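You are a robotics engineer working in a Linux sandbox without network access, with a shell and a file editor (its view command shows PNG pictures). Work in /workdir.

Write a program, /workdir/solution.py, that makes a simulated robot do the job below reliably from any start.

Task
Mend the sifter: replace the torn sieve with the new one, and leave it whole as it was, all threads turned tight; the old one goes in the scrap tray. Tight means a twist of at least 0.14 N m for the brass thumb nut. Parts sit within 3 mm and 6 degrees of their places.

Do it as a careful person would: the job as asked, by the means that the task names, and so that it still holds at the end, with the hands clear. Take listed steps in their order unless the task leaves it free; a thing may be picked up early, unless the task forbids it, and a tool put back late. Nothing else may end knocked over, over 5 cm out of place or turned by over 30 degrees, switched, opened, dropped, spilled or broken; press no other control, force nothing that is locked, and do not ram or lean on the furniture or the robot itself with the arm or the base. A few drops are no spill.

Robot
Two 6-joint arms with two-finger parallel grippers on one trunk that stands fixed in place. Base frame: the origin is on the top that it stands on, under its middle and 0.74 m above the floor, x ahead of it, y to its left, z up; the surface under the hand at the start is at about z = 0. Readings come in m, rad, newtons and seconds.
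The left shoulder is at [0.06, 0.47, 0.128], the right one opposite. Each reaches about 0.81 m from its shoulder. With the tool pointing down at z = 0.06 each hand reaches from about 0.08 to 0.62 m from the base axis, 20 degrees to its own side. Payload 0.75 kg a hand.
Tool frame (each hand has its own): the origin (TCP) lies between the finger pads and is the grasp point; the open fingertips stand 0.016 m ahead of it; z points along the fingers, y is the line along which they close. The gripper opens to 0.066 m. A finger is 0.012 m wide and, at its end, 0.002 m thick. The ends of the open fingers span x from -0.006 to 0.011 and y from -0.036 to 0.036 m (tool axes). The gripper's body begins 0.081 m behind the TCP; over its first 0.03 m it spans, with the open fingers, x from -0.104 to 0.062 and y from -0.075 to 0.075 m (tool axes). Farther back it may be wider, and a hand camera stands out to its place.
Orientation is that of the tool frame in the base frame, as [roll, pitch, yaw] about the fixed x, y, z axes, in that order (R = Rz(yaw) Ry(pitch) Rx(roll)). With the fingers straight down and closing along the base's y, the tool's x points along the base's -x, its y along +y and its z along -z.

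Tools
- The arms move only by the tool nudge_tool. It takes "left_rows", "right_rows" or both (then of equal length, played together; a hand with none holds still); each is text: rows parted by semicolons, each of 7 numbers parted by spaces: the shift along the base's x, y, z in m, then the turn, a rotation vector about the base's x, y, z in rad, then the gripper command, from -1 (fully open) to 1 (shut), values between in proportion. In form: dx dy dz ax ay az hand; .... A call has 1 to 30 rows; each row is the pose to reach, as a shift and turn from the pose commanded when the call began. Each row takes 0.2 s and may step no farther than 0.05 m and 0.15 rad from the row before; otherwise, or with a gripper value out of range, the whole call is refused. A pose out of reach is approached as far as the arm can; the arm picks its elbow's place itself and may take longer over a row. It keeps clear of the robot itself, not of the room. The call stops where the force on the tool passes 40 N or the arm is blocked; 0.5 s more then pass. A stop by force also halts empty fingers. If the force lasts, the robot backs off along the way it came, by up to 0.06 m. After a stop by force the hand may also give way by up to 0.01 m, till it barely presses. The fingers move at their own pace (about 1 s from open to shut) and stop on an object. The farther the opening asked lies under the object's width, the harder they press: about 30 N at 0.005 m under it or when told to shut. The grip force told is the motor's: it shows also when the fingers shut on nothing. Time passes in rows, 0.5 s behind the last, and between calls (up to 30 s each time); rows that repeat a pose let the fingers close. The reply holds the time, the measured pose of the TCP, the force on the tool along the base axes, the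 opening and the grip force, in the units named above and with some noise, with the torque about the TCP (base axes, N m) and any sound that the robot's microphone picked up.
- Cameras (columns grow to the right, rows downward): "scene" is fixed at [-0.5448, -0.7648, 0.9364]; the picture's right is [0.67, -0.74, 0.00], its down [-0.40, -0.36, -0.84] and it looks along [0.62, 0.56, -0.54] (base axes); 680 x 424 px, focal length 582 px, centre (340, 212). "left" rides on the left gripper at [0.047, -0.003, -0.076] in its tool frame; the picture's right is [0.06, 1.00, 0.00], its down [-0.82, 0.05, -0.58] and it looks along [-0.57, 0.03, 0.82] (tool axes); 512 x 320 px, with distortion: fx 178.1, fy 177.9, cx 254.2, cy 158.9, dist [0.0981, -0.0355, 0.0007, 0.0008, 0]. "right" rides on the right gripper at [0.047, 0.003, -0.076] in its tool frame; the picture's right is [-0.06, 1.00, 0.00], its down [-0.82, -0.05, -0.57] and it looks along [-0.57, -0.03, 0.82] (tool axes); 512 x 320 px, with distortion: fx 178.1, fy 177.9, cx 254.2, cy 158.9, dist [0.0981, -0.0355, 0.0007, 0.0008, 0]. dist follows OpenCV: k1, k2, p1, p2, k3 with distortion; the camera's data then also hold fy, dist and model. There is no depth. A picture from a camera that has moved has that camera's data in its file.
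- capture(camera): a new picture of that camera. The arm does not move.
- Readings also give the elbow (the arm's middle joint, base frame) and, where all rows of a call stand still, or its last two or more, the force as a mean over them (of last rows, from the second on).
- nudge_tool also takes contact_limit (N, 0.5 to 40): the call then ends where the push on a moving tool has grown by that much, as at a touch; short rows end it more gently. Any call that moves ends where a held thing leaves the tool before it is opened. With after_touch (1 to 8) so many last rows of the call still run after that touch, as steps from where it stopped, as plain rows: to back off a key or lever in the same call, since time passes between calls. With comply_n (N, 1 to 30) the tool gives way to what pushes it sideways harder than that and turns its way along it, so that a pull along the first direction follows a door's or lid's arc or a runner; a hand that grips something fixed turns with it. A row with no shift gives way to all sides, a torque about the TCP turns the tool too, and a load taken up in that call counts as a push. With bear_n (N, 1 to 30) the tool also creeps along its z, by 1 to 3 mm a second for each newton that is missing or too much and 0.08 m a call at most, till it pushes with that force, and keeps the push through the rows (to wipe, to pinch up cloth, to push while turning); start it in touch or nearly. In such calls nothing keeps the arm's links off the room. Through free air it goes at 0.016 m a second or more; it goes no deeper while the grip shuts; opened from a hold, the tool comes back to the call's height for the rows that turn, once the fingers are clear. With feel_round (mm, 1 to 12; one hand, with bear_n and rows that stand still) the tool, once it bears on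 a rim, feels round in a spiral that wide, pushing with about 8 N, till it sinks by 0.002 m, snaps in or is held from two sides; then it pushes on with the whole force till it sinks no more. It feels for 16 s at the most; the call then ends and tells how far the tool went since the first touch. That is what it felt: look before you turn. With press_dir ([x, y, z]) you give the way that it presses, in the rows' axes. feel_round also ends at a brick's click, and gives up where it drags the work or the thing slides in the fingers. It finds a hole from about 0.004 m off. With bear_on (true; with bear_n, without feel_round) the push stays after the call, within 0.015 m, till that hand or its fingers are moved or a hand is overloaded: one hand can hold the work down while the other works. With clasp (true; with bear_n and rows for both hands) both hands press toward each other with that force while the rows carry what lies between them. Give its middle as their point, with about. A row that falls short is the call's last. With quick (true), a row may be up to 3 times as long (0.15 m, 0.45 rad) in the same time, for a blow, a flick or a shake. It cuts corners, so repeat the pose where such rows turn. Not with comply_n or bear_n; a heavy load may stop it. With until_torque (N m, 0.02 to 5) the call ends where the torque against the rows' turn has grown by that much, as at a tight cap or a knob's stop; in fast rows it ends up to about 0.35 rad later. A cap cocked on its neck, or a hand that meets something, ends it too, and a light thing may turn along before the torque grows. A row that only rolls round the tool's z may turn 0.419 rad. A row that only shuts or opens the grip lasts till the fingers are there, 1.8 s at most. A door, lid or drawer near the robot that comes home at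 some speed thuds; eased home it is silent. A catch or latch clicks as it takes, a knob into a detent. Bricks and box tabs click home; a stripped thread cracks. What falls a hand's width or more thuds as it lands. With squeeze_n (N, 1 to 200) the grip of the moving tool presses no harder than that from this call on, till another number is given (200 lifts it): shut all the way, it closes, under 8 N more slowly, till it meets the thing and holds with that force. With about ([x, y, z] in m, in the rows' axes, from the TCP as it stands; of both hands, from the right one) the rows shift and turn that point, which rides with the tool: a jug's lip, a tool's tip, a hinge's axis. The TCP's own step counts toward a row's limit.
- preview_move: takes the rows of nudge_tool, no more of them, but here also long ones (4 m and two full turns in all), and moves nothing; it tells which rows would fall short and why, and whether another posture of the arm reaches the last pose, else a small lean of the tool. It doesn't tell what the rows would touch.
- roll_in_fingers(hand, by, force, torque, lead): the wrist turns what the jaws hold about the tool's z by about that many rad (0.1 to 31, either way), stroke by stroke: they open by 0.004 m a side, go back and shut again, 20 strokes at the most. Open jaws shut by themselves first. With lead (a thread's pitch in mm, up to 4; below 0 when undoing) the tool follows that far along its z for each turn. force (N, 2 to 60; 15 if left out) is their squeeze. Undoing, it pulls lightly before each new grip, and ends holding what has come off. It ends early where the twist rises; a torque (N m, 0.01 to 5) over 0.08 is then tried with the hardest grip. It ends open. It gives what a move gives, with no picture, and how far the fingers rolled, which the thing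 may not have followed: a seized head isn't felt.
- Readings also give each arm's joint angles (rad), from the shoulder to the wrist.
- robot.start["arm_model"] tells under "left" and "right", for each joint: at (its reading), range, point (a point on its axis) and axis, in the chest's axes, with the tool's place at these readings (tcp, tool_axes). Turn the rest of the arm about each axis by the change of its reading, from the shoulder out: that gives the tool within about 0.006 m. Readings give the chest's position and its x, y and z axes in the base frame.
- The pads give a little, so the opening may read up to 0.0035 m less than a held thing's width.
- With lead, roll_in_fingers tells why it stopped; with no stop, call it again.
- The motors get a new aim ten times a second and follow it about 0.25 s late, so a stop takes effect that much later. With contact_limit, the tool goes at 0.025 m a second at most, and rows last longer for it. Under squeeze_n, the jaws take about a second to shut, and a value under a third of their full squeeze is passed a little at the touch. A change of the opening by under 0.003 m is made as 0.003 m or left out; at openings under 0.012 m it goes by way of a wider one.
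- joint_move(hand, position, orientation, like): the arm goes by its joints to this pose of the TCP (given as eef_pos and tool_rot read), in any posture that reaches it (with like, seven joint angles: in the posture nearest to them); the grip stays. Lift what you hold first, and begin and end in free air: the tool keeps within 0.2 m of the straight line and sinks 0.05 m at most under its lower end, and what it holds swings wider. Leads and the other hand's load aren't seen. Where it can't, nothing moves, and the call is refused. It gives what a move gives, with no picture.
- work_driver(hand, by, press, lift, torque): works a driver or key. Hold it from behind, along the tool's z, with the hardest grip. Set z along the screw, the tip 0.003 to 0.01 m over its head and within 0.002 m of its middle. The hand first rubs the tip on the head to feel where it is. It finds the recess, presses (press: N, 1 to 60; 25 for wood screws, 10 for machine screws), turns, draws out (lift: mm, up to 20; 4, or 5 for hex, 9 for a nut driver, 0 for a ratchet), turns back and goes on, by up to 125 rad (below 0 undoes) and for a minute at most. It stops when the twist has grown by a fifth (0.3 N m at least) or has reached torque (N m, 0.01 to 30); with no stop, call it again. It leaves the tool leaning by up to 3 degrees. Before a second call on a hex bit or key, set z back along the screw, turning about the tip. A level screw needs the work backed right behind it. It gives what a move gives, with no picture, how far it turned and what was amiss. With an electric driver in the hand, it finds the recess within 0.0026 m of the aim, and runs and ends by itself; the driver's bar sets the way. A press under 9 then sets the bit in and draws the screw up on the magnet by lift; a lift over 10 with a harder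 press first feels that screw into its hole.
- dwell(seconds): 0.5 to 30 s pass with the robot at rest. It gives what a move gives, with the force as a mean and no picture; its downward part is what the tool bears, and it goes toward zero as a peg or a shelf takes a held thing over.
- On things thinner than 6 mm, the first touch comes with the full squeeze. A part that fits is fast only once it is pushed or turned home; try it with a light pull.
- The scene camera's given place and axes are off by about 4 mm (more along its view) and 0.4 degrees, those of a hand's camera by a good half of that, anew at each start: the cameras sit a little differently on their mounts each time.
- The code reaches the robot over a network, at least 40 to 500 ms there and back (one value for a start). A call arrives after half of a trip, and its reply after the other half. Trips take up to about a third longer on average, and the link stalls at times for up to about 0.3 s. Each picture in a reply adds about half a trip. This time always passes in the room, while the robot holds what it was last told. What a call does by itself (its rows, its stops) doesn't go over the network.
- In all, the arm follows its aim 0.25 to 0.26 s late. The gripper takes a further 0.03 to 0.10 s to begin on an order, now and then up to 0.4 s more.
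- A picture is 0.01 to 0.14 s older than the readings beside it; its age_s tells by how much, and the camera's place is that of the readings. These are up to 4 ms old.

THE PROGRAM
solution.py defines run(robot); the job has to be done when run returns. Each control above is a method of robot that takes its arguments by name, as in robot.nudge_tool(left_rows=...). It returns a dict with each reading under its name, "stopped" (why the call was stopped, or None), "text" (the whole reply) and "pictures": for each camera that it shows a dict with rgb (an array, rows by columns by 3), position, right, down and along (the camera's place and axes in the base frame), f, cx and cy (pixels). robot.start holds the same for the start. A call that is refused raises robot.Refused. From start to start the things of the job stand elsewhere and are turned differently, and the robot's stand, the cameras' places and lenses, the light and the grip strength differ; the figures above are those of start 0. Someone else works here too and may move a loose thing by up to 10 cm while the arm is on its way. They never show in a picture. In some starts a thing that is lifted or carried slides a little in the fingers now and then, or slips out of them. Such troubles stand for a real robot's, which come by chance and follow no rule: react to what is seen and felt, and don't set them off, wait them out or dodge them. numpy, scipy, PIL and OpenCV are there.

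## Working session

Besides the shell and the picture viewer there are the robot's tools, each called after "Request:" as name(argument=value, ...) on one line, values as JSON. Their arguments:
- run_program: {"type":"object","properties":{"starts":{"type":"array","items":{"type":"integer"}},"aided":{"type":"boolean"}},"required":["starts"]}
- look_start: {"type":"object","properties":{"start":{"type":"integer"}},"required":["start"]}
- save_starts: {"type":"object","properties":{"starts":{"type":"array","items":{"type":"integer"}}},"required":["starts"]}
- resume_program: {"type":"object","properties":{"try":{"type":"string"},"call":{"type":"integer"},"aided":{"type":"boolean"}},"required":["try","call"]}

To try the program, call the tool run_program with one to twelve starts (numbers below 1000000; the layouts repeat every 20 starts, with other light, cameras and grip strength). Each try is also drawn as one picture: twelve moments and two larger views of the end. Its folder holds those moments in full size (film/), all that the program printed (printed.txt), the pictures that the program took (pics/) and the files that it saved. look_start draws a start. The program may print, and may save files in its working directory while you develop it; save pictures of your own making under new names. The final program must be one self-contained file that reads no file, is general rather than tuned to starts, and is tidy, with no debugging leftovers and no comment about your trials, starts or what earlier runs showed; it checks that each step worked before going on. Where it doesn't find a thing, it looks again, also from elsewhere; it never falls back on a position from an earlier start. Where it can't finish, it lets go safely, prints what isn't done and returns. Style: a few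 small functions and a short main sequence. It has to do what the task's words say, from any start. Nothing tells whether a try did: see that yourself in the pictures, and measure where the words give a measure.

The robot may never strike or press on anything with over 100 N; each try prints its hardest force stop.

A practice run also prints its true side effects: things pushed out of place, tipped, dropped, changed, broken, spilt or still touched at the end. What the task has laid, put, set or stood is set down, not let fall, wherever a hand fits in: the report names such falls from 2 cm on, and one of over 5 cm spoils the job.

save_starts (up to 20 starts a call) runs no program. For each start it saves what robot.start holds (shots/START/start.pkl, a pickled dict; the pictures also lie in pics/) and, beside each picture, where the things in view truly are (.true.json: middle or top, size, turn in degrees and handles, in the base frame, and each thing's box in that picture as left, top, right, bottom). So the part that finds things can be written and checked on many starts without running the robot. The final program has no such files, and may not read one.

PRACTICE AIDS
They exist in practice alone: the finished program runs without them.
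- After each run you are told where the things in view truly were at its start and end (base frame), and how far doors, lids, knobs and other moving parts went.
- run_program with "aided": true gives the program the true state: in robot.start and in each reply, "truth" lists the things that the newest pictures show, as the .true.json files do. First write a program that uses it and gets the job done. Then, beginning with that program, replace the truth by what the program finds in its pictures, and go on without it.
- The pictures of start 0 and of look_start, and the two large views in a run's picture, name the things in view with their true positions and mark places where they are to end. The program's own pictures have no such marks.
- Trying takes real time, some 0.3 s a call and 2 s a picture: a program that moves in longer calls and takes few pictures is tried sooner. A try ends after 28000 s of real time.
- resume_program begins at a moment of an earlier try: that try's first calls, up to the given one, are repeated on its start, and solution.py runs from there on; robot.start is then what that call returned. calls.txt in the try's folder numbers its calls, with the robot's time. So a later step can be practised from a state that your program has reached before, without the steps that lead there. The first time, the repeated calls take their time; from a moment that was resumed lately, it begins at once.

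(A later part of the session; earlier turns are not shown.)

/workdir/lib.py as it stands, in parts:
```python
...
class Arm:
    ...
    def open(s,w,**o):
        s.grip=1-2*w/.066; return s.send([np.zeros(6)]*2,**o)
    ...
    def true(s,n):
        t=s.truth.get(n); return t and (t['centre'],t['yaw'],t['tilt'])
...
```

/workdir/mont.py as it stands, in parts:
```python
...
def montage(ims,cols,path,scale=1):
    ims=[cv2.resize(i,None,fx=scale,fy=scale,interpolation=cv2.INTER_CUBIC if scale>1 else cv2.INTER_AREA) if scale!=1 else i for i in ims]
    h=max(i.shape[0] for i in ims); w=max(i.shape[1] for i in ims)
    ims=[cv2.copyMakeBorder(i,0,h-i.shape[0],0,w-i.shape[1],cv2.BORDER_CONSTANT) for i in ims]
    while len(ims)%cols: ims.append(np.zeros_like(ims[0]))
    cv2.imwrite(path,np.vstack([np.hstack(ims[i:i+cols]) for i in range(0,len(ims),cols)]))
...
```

View /workdir/tmp/a1.png

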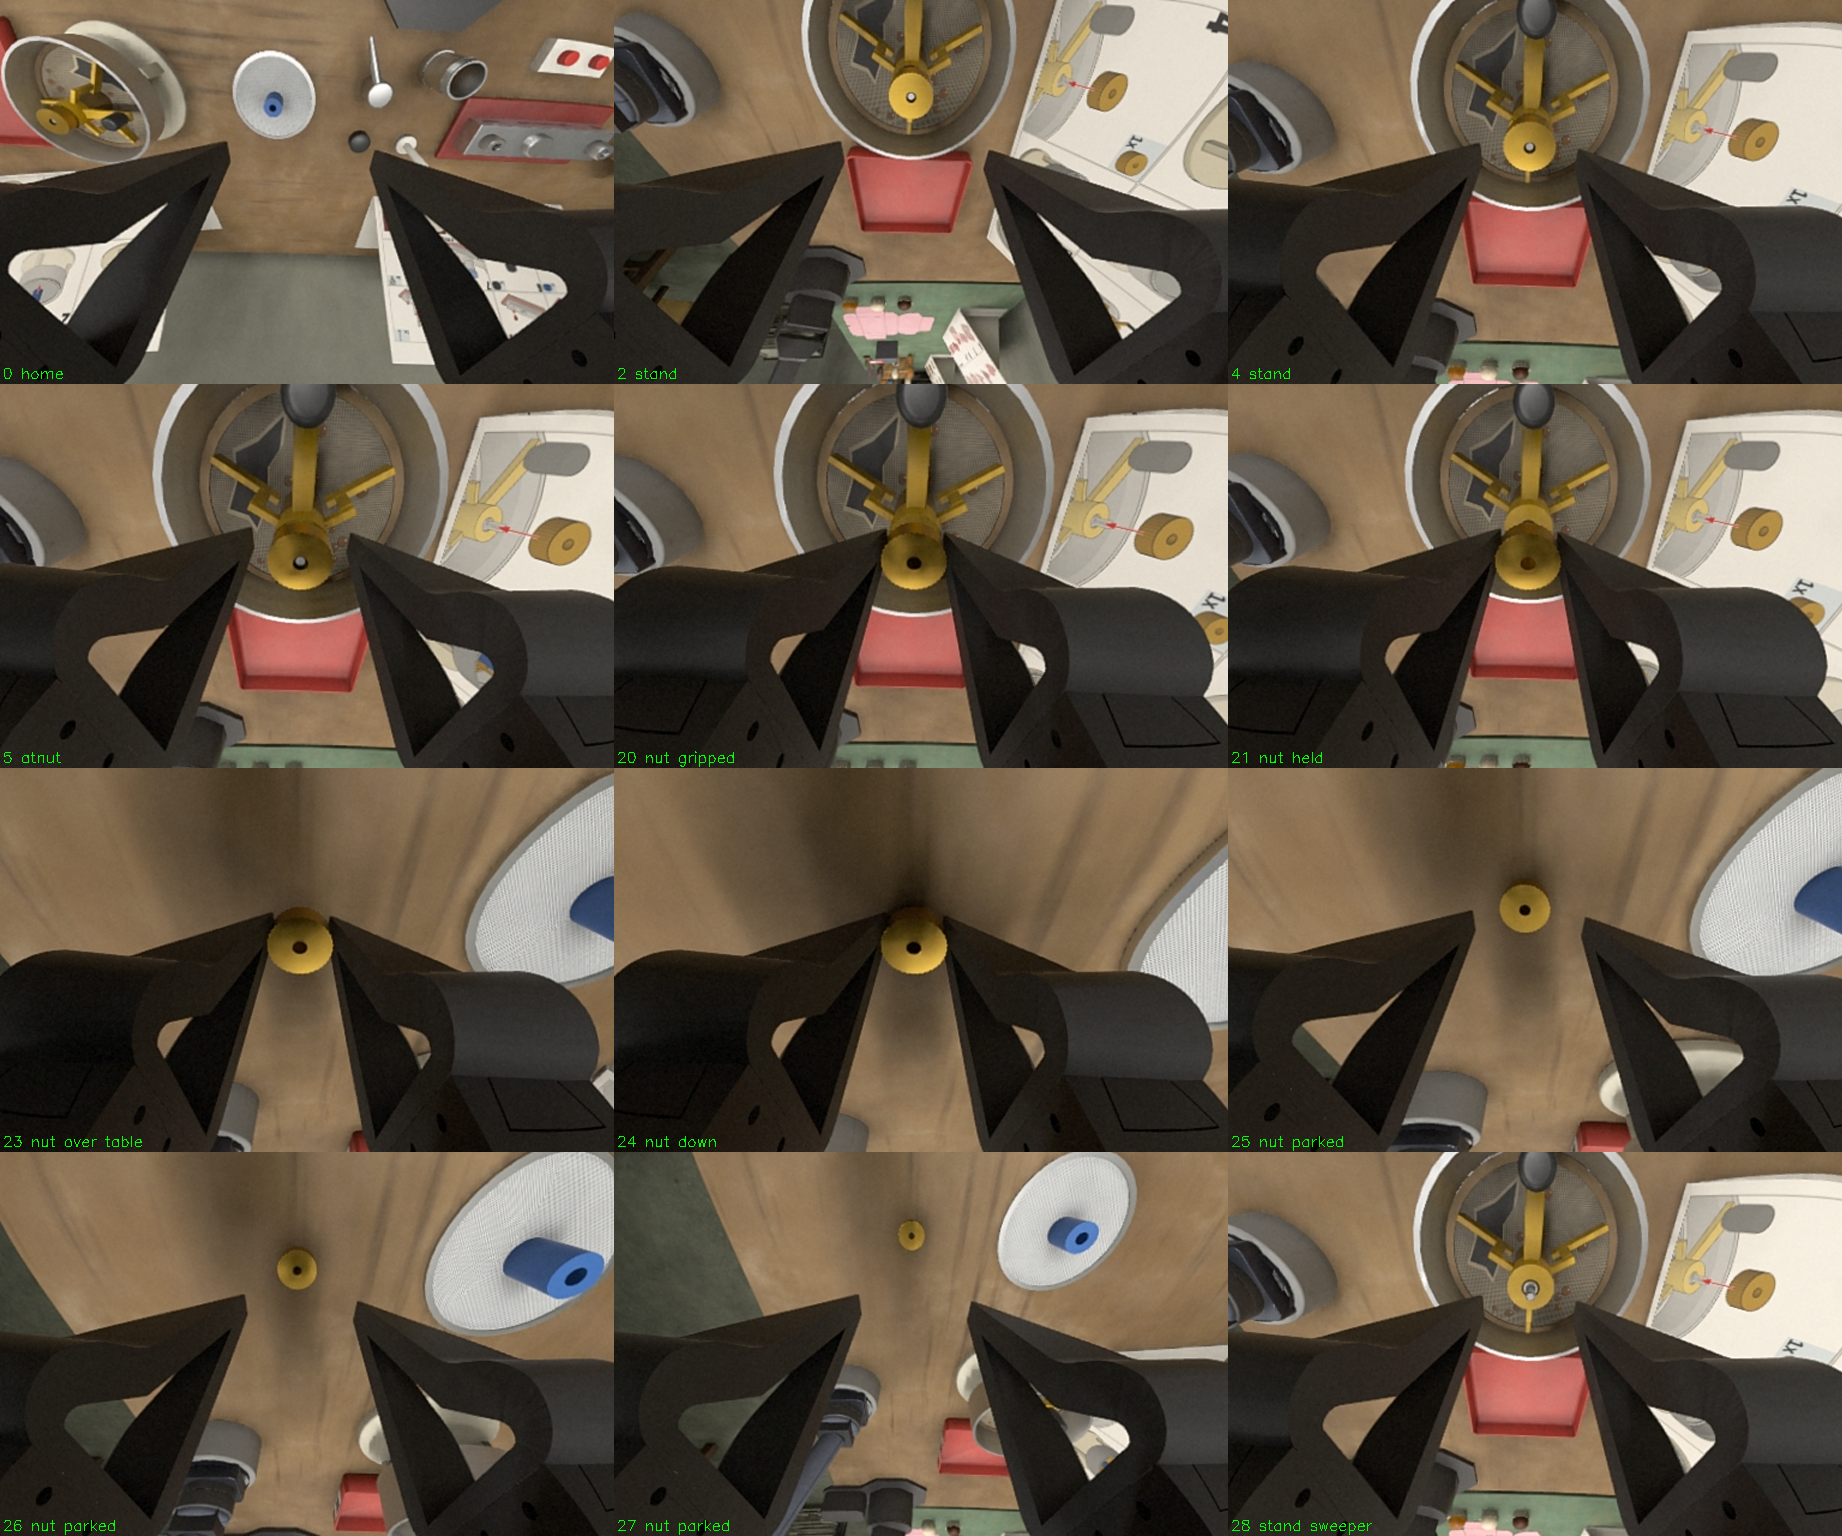

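View /workdir/tmp/a2.png

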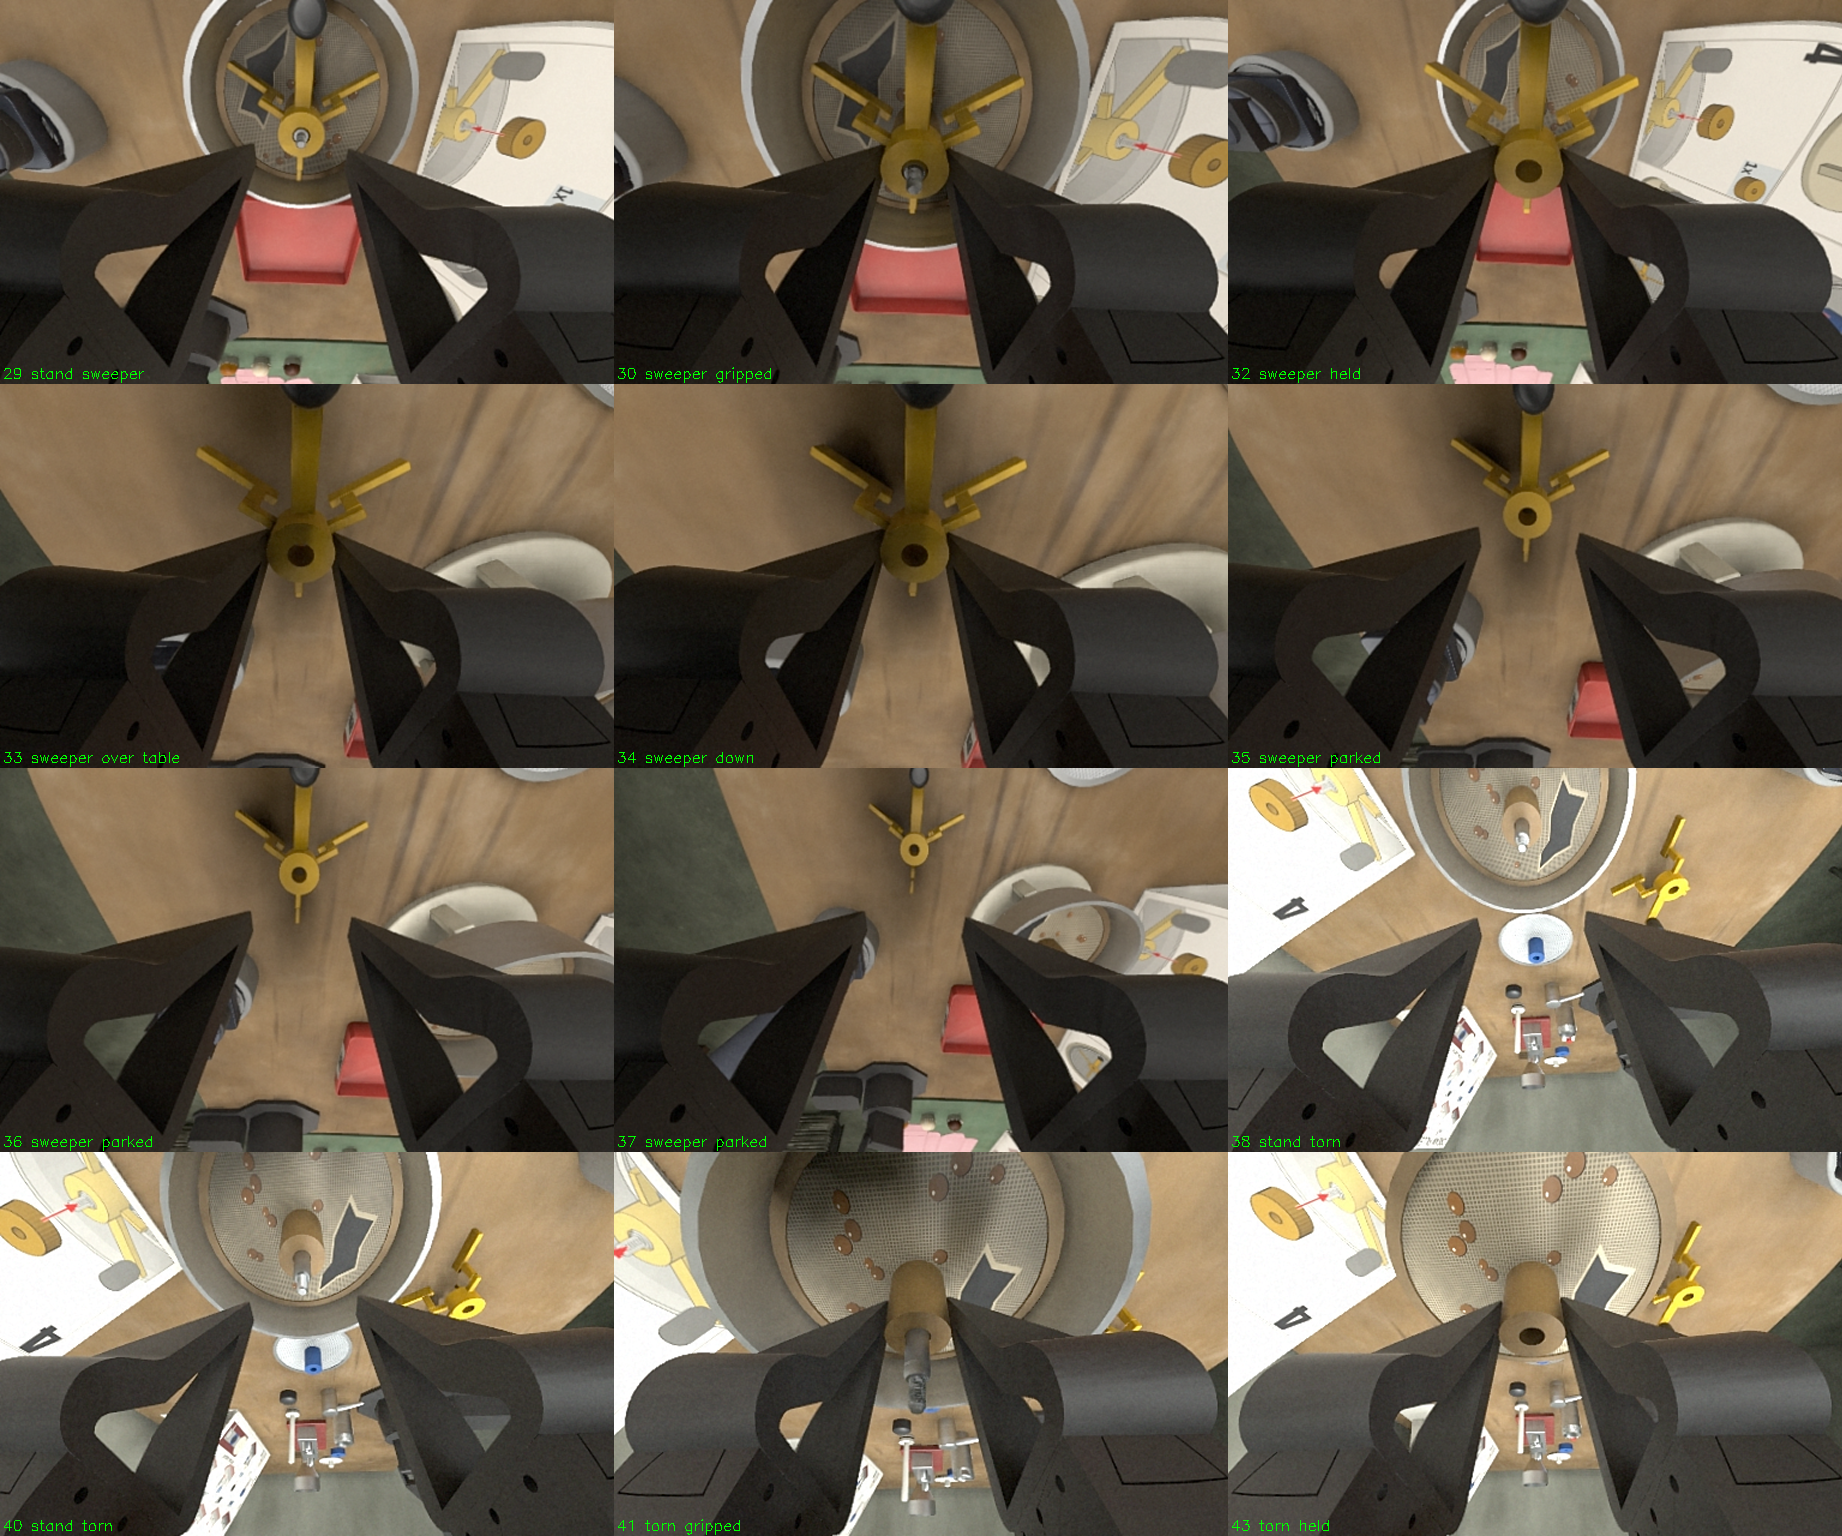

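View /workdir/tmp/a3.png

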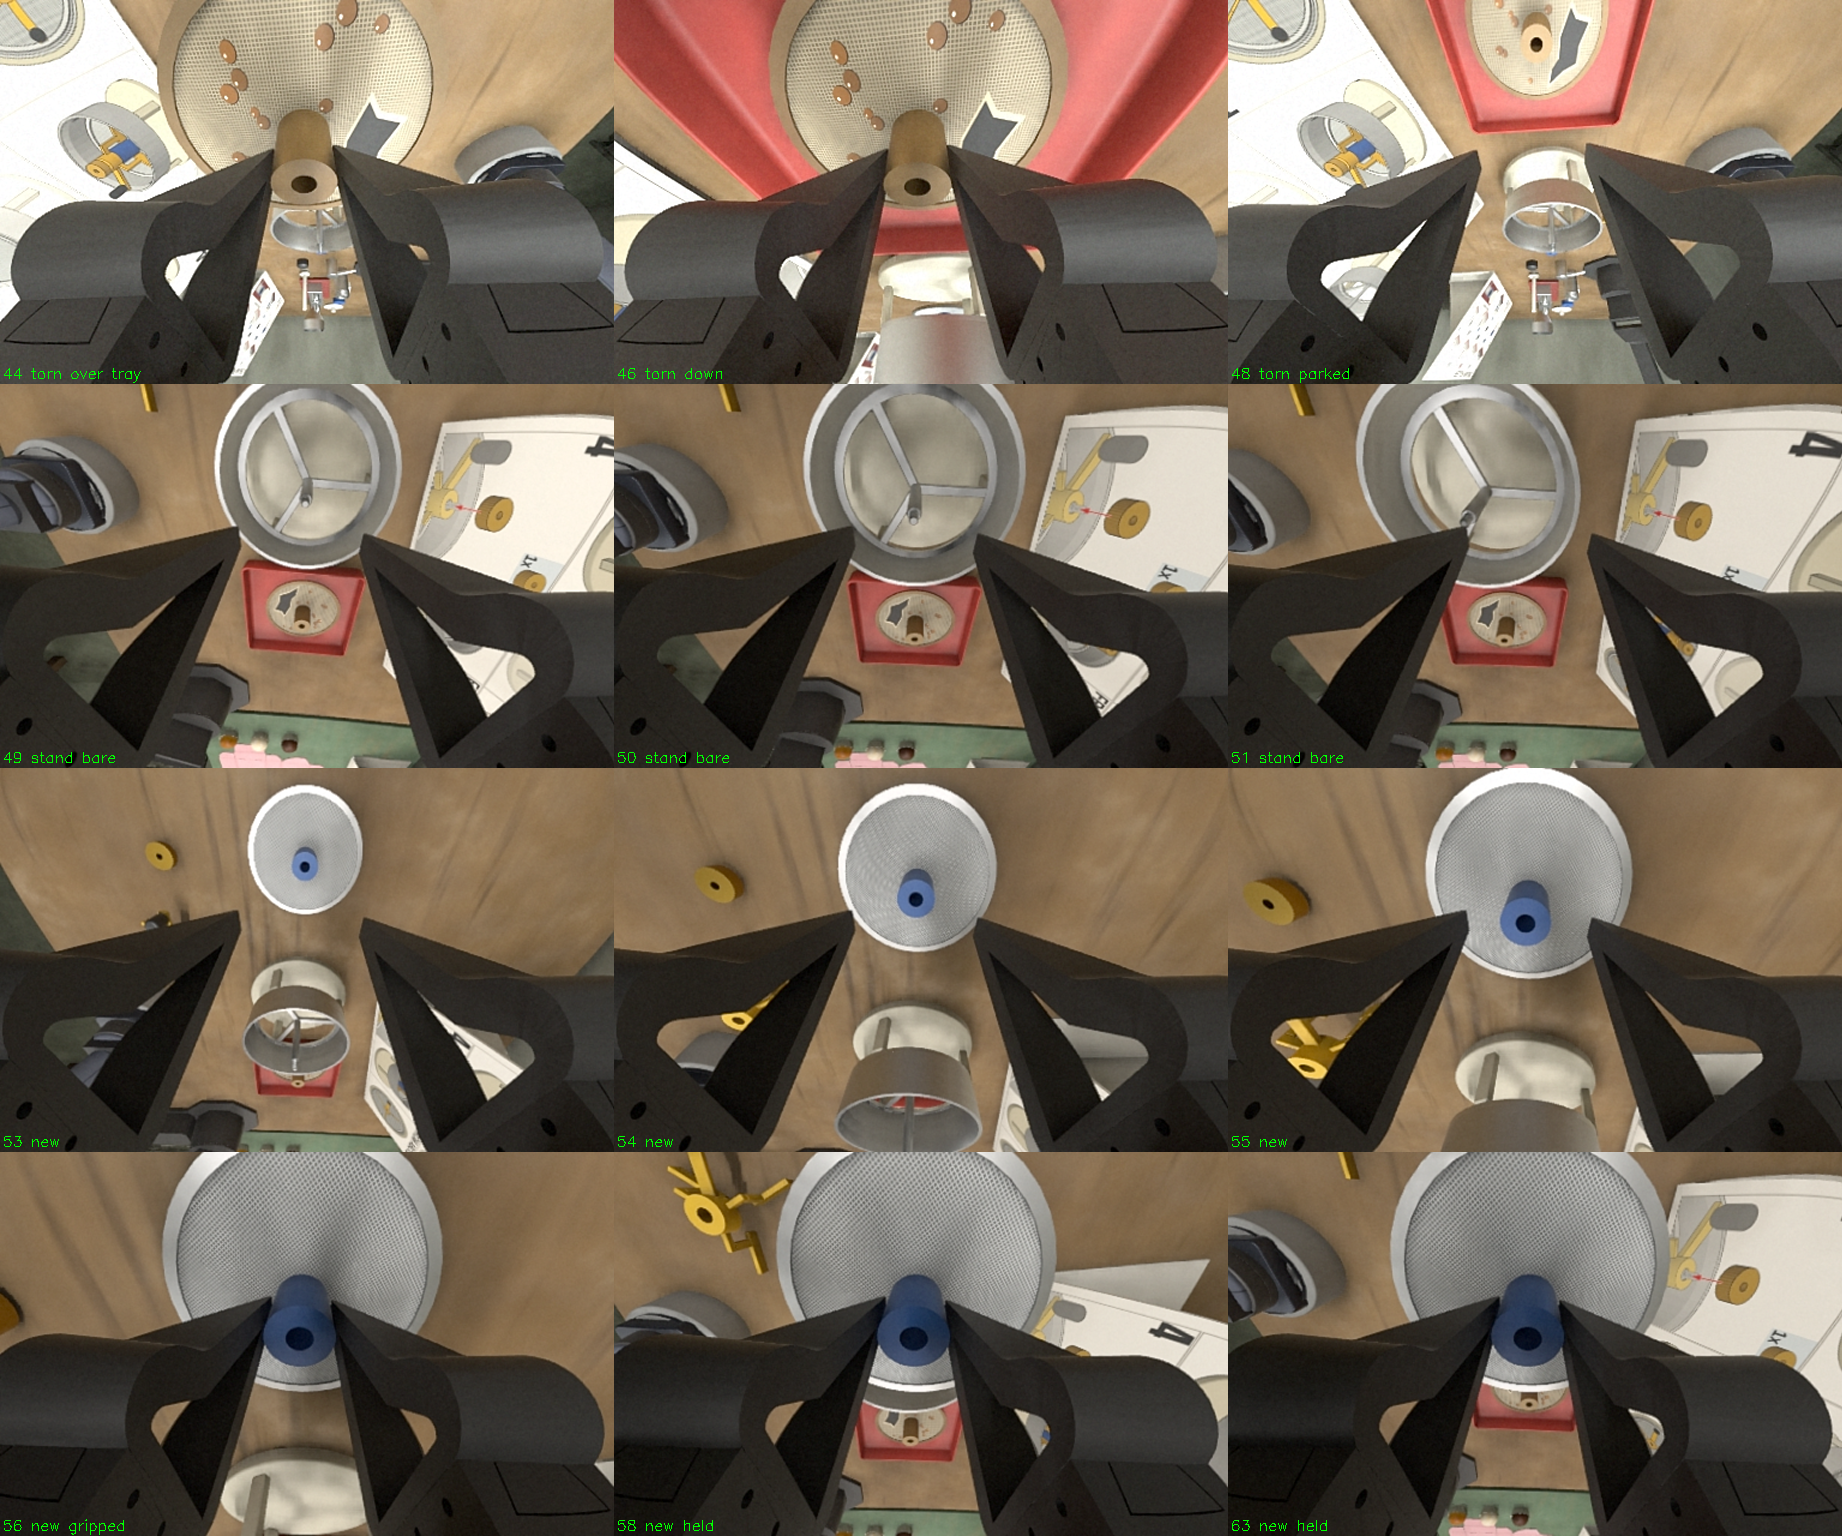

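```bash
cd /workdir && cat mont.py; cat > t1.py <<'E'
import pickle,cv2,numpy as np,mont
S=pickle.load(open('runs/012_start8/shots.pkl','rb'))
def crop(i,x0,y0,w,sc): 
    im=cv2.resize((255*(S[i]['pic']['rgb'][y0:y0+w,x0:x0+w,::-1]/255.)**.75).astype(np.uint8),None,fx=sc,fy=sc,interpolation=cv2.INTER_CUBIC); return im
mont.montage([crop(41,200,110,120,4),crop(30,190,80,120,4),crop(58,30,0,120,4),crop(38,290,25,120,4),crop(35,175,0,160,3),crop(51,160,40,120,4)],3,'tmp/a.png')
ims=[]
for s in range(20):
    st=pickle.load(open(f'shots/{s}/start.pkl','rb'))
    ims.append(cv2.resize(st['pictures']['left']['rgb'][:220,:,::-1],None,fx=.8,fy=.8,interpolation=cv2.INTER_AREA))
    T={t['name']:t for t in st['truth']}
    print(s,[(n[:6],T[n]['centre'][:2],T[n]['yaw']) for n in('sifter stand','new sieve','scrap tray','yellow sweeper') if n in T])
mont.montage(ims,4,'tmp/b.png')
E
python3 t1.py
```

```text
import cv2,numpy as np,sys,glob
def montage(ims,cols,path,scale=1):
    ims=[cv2.resize(i,None,fx=scale,fy=scale,interpolation=cv2.INTER_CUBIC if scale>1 else cv2.INTER_AREA) if scale!=1 else i for i in ims]
    h=max(i.shape[0] for i in ims); w=max(i.shape[1] for i in ims)
    ims=[cv2.copyMakeBorder(i,0,h-i.shape[0],0,w-i.shape[1],cv2.BORDER_CONSTANT) for i in ims]
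    while len(ims)%cols: ims.append(np.zeros_like(ims[0]))
    cv2.imwrite(path,np.vstack([np.hstack(ims[i:i+cols]) for i in range(0,len(ims),cols)]))
if __name__=='__main__':
    cols=int(sys.argv[1]); sc=float(sys.argv[2]); ims=[]
    for f in sys.argv[3:]:
        im=cv2.imread(f); cv2.putText(im,f.split('/')[-1][:-4],(2,im.shape[0]-6),0,0.5,(0,255,0),1); ims.append(im)
    montage(ims,cols,'tmp/a.png',sc)Traceback (most recent call last):
  File "/workdir/t1.py", line 10, in <module>
    T={t['name']:t for t in st['truth']}
                            ~~^^^^^^^^^
KeyError: 'truth'
```

View /workdir/tmp/a.png

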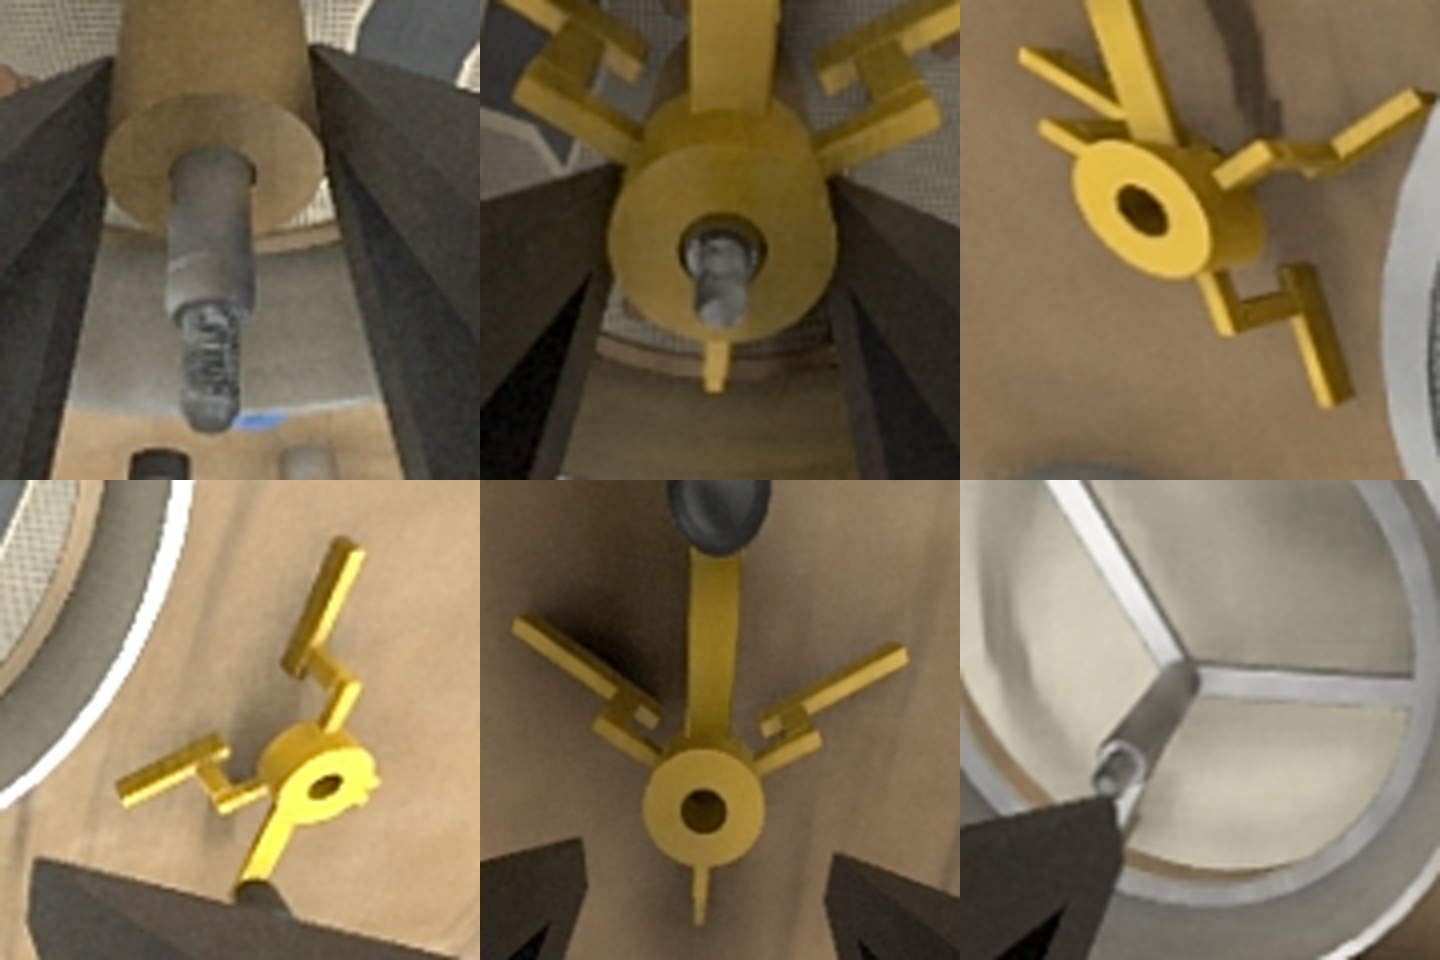

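View /workdir/tmp/b.png

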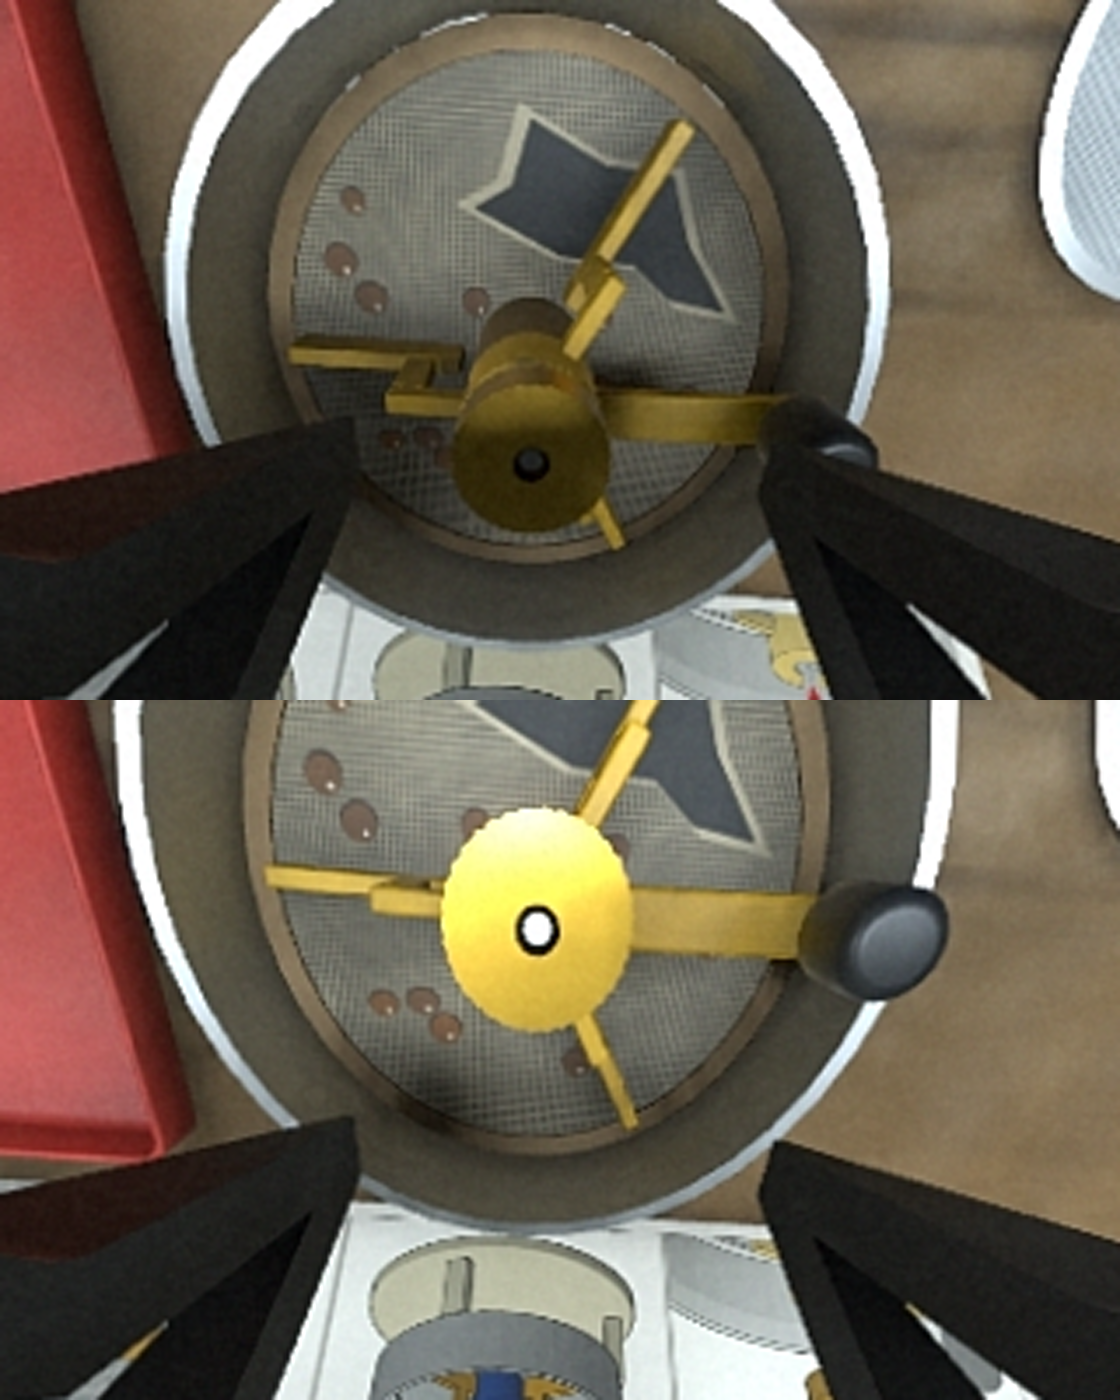

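```bash
cd /workdir && ls shots/0 shots/0/pics; cat > t1.py <<'E'
import pickle,cv2,numpy as np,mont,json,glob
ims=[]
for s in range(20):
    st=pickle.load(open(f'shots/{s}/start.pkl','rb'))
    ims.append(cv2.resize(st['pictures']['left']['rgb'][:200,:,::-1],None,fx=.8,fy=.8,interpolation=cv2.INTER_AREA))
    T={}
    for f in glob.glob(f'shots/{s}/**/*.true.json',recursive=True):
        j=json.load(open(f)); j=j if isinstance(j,list) else [v for v in j.values() if isinstance(v,list)][0]
        T.update({t['name']:t for t in j})
    print(s,[(n[:6],T[n]['centre'][:2],T[n]['yaw']) for n in('sifter stand','new sieve','scrap tray','yellow sweeper') if n in T])
print(T.keys())
mont.montage(ims,4,'tmp/b.png')
E
python3 t1.py
```

```text
shots/0:
pics
start.pkl

shots/0/pics:
000_left.json
000_left.png
000_left.true.json
000_right.json
000_right.png
000_right.true.json
000_scene.json
000_scene.png
000_scene.true.jsonTraceback (most recent call last):
  File "/workdir/t1.py", line 10, in <module>
    print(s,[(n[:6],T[n]['centre'][:2],T[n]['yaw']) for n in('sifter stand','new sieve','scrap tray','yellow sweeper') if n in T])
                    ~~~~^^^^^^^^^^
KeyError: 'centre'
```

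View /workdir/tmp/b.png

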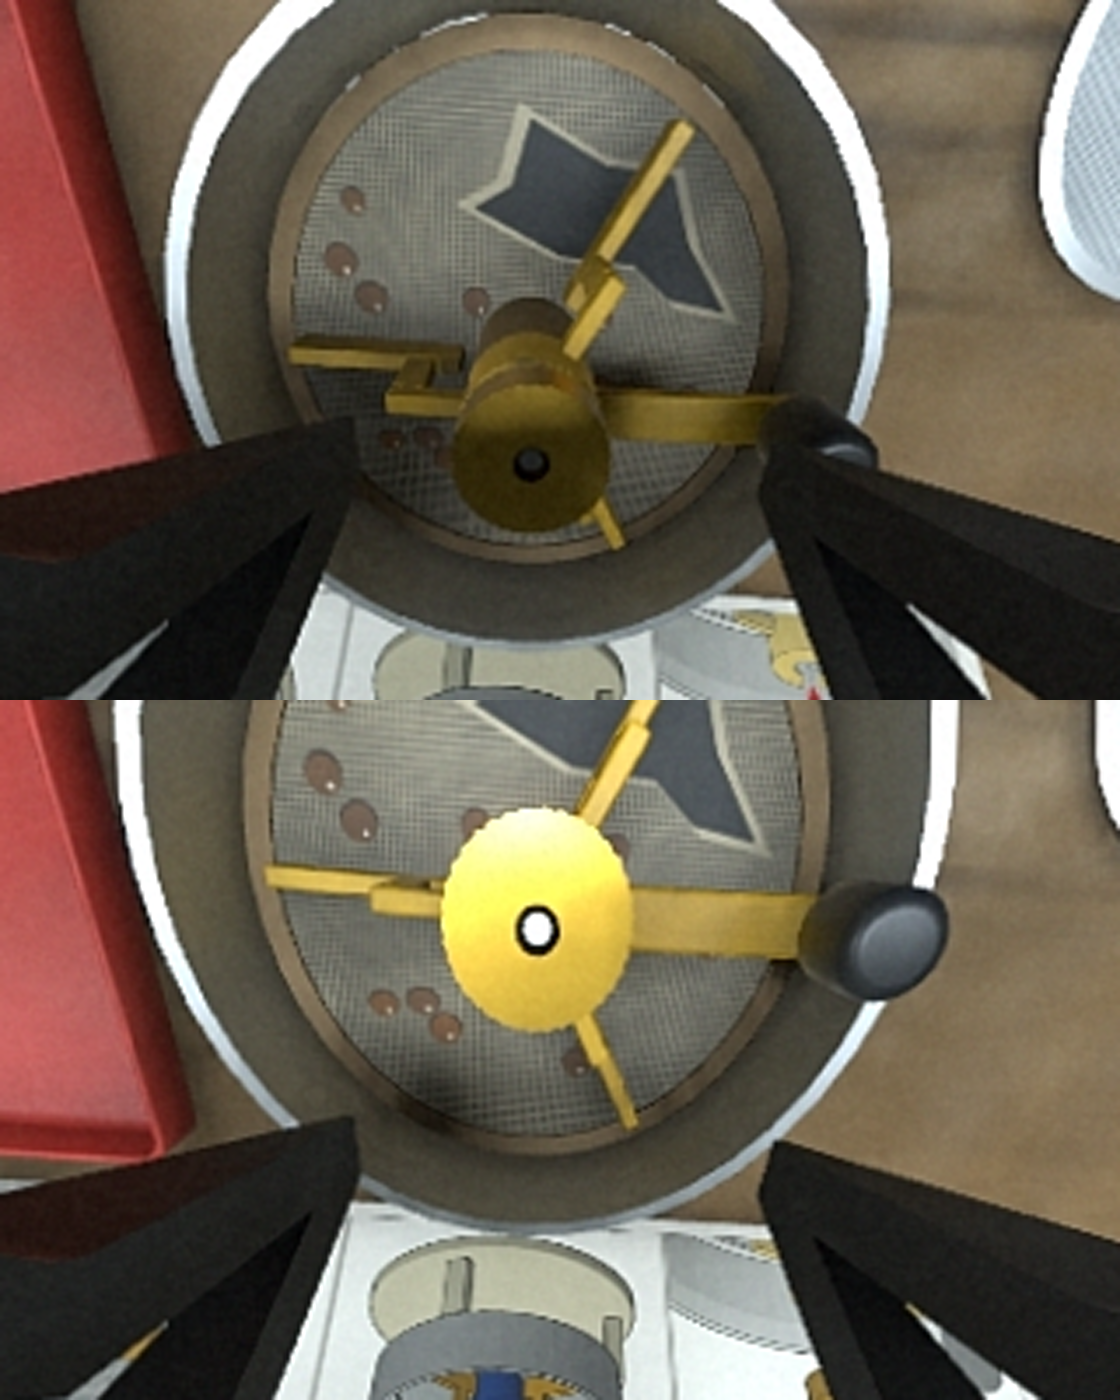

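```bash
cd /workdir && head -c 700 shots/0/pics/000_left.true.json | tr -d ' \n'; echo; cat > t1.py <<'E'
import pickle,cv2,numpy as np,mont,json,glob
ims=[]
def truth(s):
    T={}
    for f in glob.glob(f'shots/{s}/pics/*.true.json'):
        j=json.load(open(f)); j=j if isinstance(j,list) else [v for v in j.values() if isinstance(v,list)][0]
        T.update({t['name']:t for t in j})
    return T
if __name__=='__main__':
  for s in range(20):
    st=pickle.load(open(f'shots/{s}/start.pkl','rb'))
    ims.append(cv2.resize(st['pictures']['left']['rgb'][:200,:,::-1],None,fx=.8,fy=.8,interpolation=cv2.INTER_AREA))
    T=truth(s)
    print(s,[(n[:6],(T[n].get('centre') or T[n].get('top'))[:2],T[n].get('yaw')) for n in('sifter stand','new sieve','scrap tray','yellow sweeper') if n in T])
  print(T.keys())
  mont.montage(ims,4,'tmp/b.png')
E
python3 t1.py
```

```text
{"time_s":0.0,"things":[{"name":"newsieve","centre":[0.241,0.305,0.02],"size":[0.133,0.133,0.04],"yaw":139.0,"tilt":0,"foot_top_z":[0.0,0.04],"box":[244,-43,333,63]},{"name":"yellowsweeper","centre":[0.315,0.092,0.104],"size":[0.12,0.102,0.068],"yaw":-90.0,"tilt":0,"foot_top_z":[0.07,0.138],"box":[85,16,173,103]},{"name":"brassthumbnut","centre":[0.315,0.09,0.132],"size":[0.028,0.028,0.014],"yaw":-90.0,"tilt":0,"foot_top_z":[0.125,0.139],"box":[87,51,123,82]},{"name":"tornsieve","centre":[0.315,0.09,0.084],"size":[0.133,0.133,0.04],"yaw":-90.0,"tilt":0,"foot_top_z":[0.064,0.104],"box":[83,0,181,110
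0 [('sifter', [0.315, 0.09], -90.0), ('new si', [0.241, 0.305], 139.0), ('scrap ', [0.32, -0.13], -90.0), ('yellow', [0.315, 0.092], -90.0)]
1 [('sifter', [0.265, -0.06], -90.0), ('new si', [0.295, 0.126], -94.0), ('scrap ', [0.27, -0.28], -90.0), ('yellow', [0.265, -0.058], -90.0)]
2 [('sifter', [0.315, 0.04], -90.0), ('new si', [0.265, 0.253], 15.0), ('scrap ', [0.32, -0.18], -90.0), ('yellow', [0.315, 0.042], -90.0)]
3 [('sifter', [0.315, -0.01], -90.0), ('new si', [0.408, 0.204], -111.0), ('scrap ', [0.32, -0.23], -90.0), ('yellow', [0.315, -0.008], -90.0)]
4 [('sifter', [0.315, 0.04], -90.0), ('new si', [0.208, 0.228], 10.0), ('scrap ', [0.32, -0.18], -90.0), ('yellow', [0.315, 0.042], -90.0)]
5 [('sifter', [0.315, -0.01], -90.0), ('new si', [0.289, 0.226], 2.0), ('scrap ', [0.32, -0.23], -90.0), ('yellow', [0.315, -0.008], -90.0)]
6 [('sifter', [0.265, -0.01], -90.0), ('new si', [0.238, 0.199], 140.0), ('scrap ', [0.27, -0.23], -90.0), ('yellow', [0.265, -0.008], -90.0)]
7 [('sifter', [0.315, -0.06], -90.0), ('new si', [0.29, 0.154], 47.0), ('scrap ', [0.32, -0.28], -90.0), ('yellow', [0.315, -0.058], -90.0)]
8 [('sifter', [0.265, 0.04], -90.0), ('new si', [0.264, 0.26], 126.0), ('scrap ', [0.27, -0.18], -90.0), ('yellow', [0.265, 0.042], -90.0)]
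9 [('sifter', [0.265, -0.01], -90.0), ('new si', [0.229, 0.209], 139.0), ('scrap ', [0.27, -0.23], -90.0), ('yellow', [0.265, -0.008], -90.0)]
10 [('sifter', [0.315, -0.01], -90.0), ('new si', [0.286, 0.196], 112.0), ('scrap ', [0.32, -0.23], -90.0), ('yellow', [0.315, -0.008], -90.0)]
11 [('sifter', [0.315, -0.01], -90.0), ('new si', [0.375, 0.188], -8.0), ('scrap ', [0.32, -0.23], -90.0), ('yellow', [0.315, -0.008], -90.0)]
12 [('sifter', [0.315, -0.01], -90.0), ('new si', [0.346, 0.169], -83.0), ('scrap ', [0.32, -0.23], -90.0), ('yellow', [0.315, -0.008], -90.0)]
13 [('sifter', [0.315, -0.06], -90.0), ('new si', [0.305, 0.153], -80.0), ('scrap ', [0.32, -0.28], -90.0), ('yellow', [0.315, -0.058], -90.0)]
14 [('sifter', [0.315, -0.06], -90.0), ('new si', [0.363, 0.126], 179.0), ('scrap ', [0.32, -0.28], -90.0), ('yellow', [0.315, -0.058], -90.0)]
15 [('sifter', [0.265, -0.06], -90.0), ('new si', [0.213, 0.149], -39.0), ('scrap ', [0.27, -0.28], -90.0), ('yellow', [0.265, -0.058], -90.0)]
16 [('sifter', [0.315, -0.01], -90.0), ('new si', [0.334, 0.214], 14.0), ('scrap ', [0.32, -0.23], -90.0), ('yellow', [0.315, -0.008], -90.0)]
17 [('sifter', [0.265, 0.04], -90.0), ('new si', [0.261, 0.25], -60.0), ('scrap ', [0.27, -0.18], -90.0), ('yellow', [0.265, 0.042], -90.0)]
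18 [('sifter', [0.315, -0.01], -90.0), ('new si', [0.336, 0.184], -160.0), ('scrap ', [0.32, -0.23], -90.0), ('yellow', [0.315, -0.008], -90.0)]
19 [('sifter', [0.265, -0.01], -90.0), ('new si', [0.316, 0.192], -12.0), ('scrap ', [0.27, -0.23], -90.0), ('yellow', [0.265, -0.008], -90.0)]
dict_keys(['new sieve', 'yellow sweeper', 'brass thumb nut', 'torn sieve', 'scrap tray', 'sifter stand', 'leaflet', 'filling nozzle', 'black push cap', 'pump barrel', 'white piston'])
```

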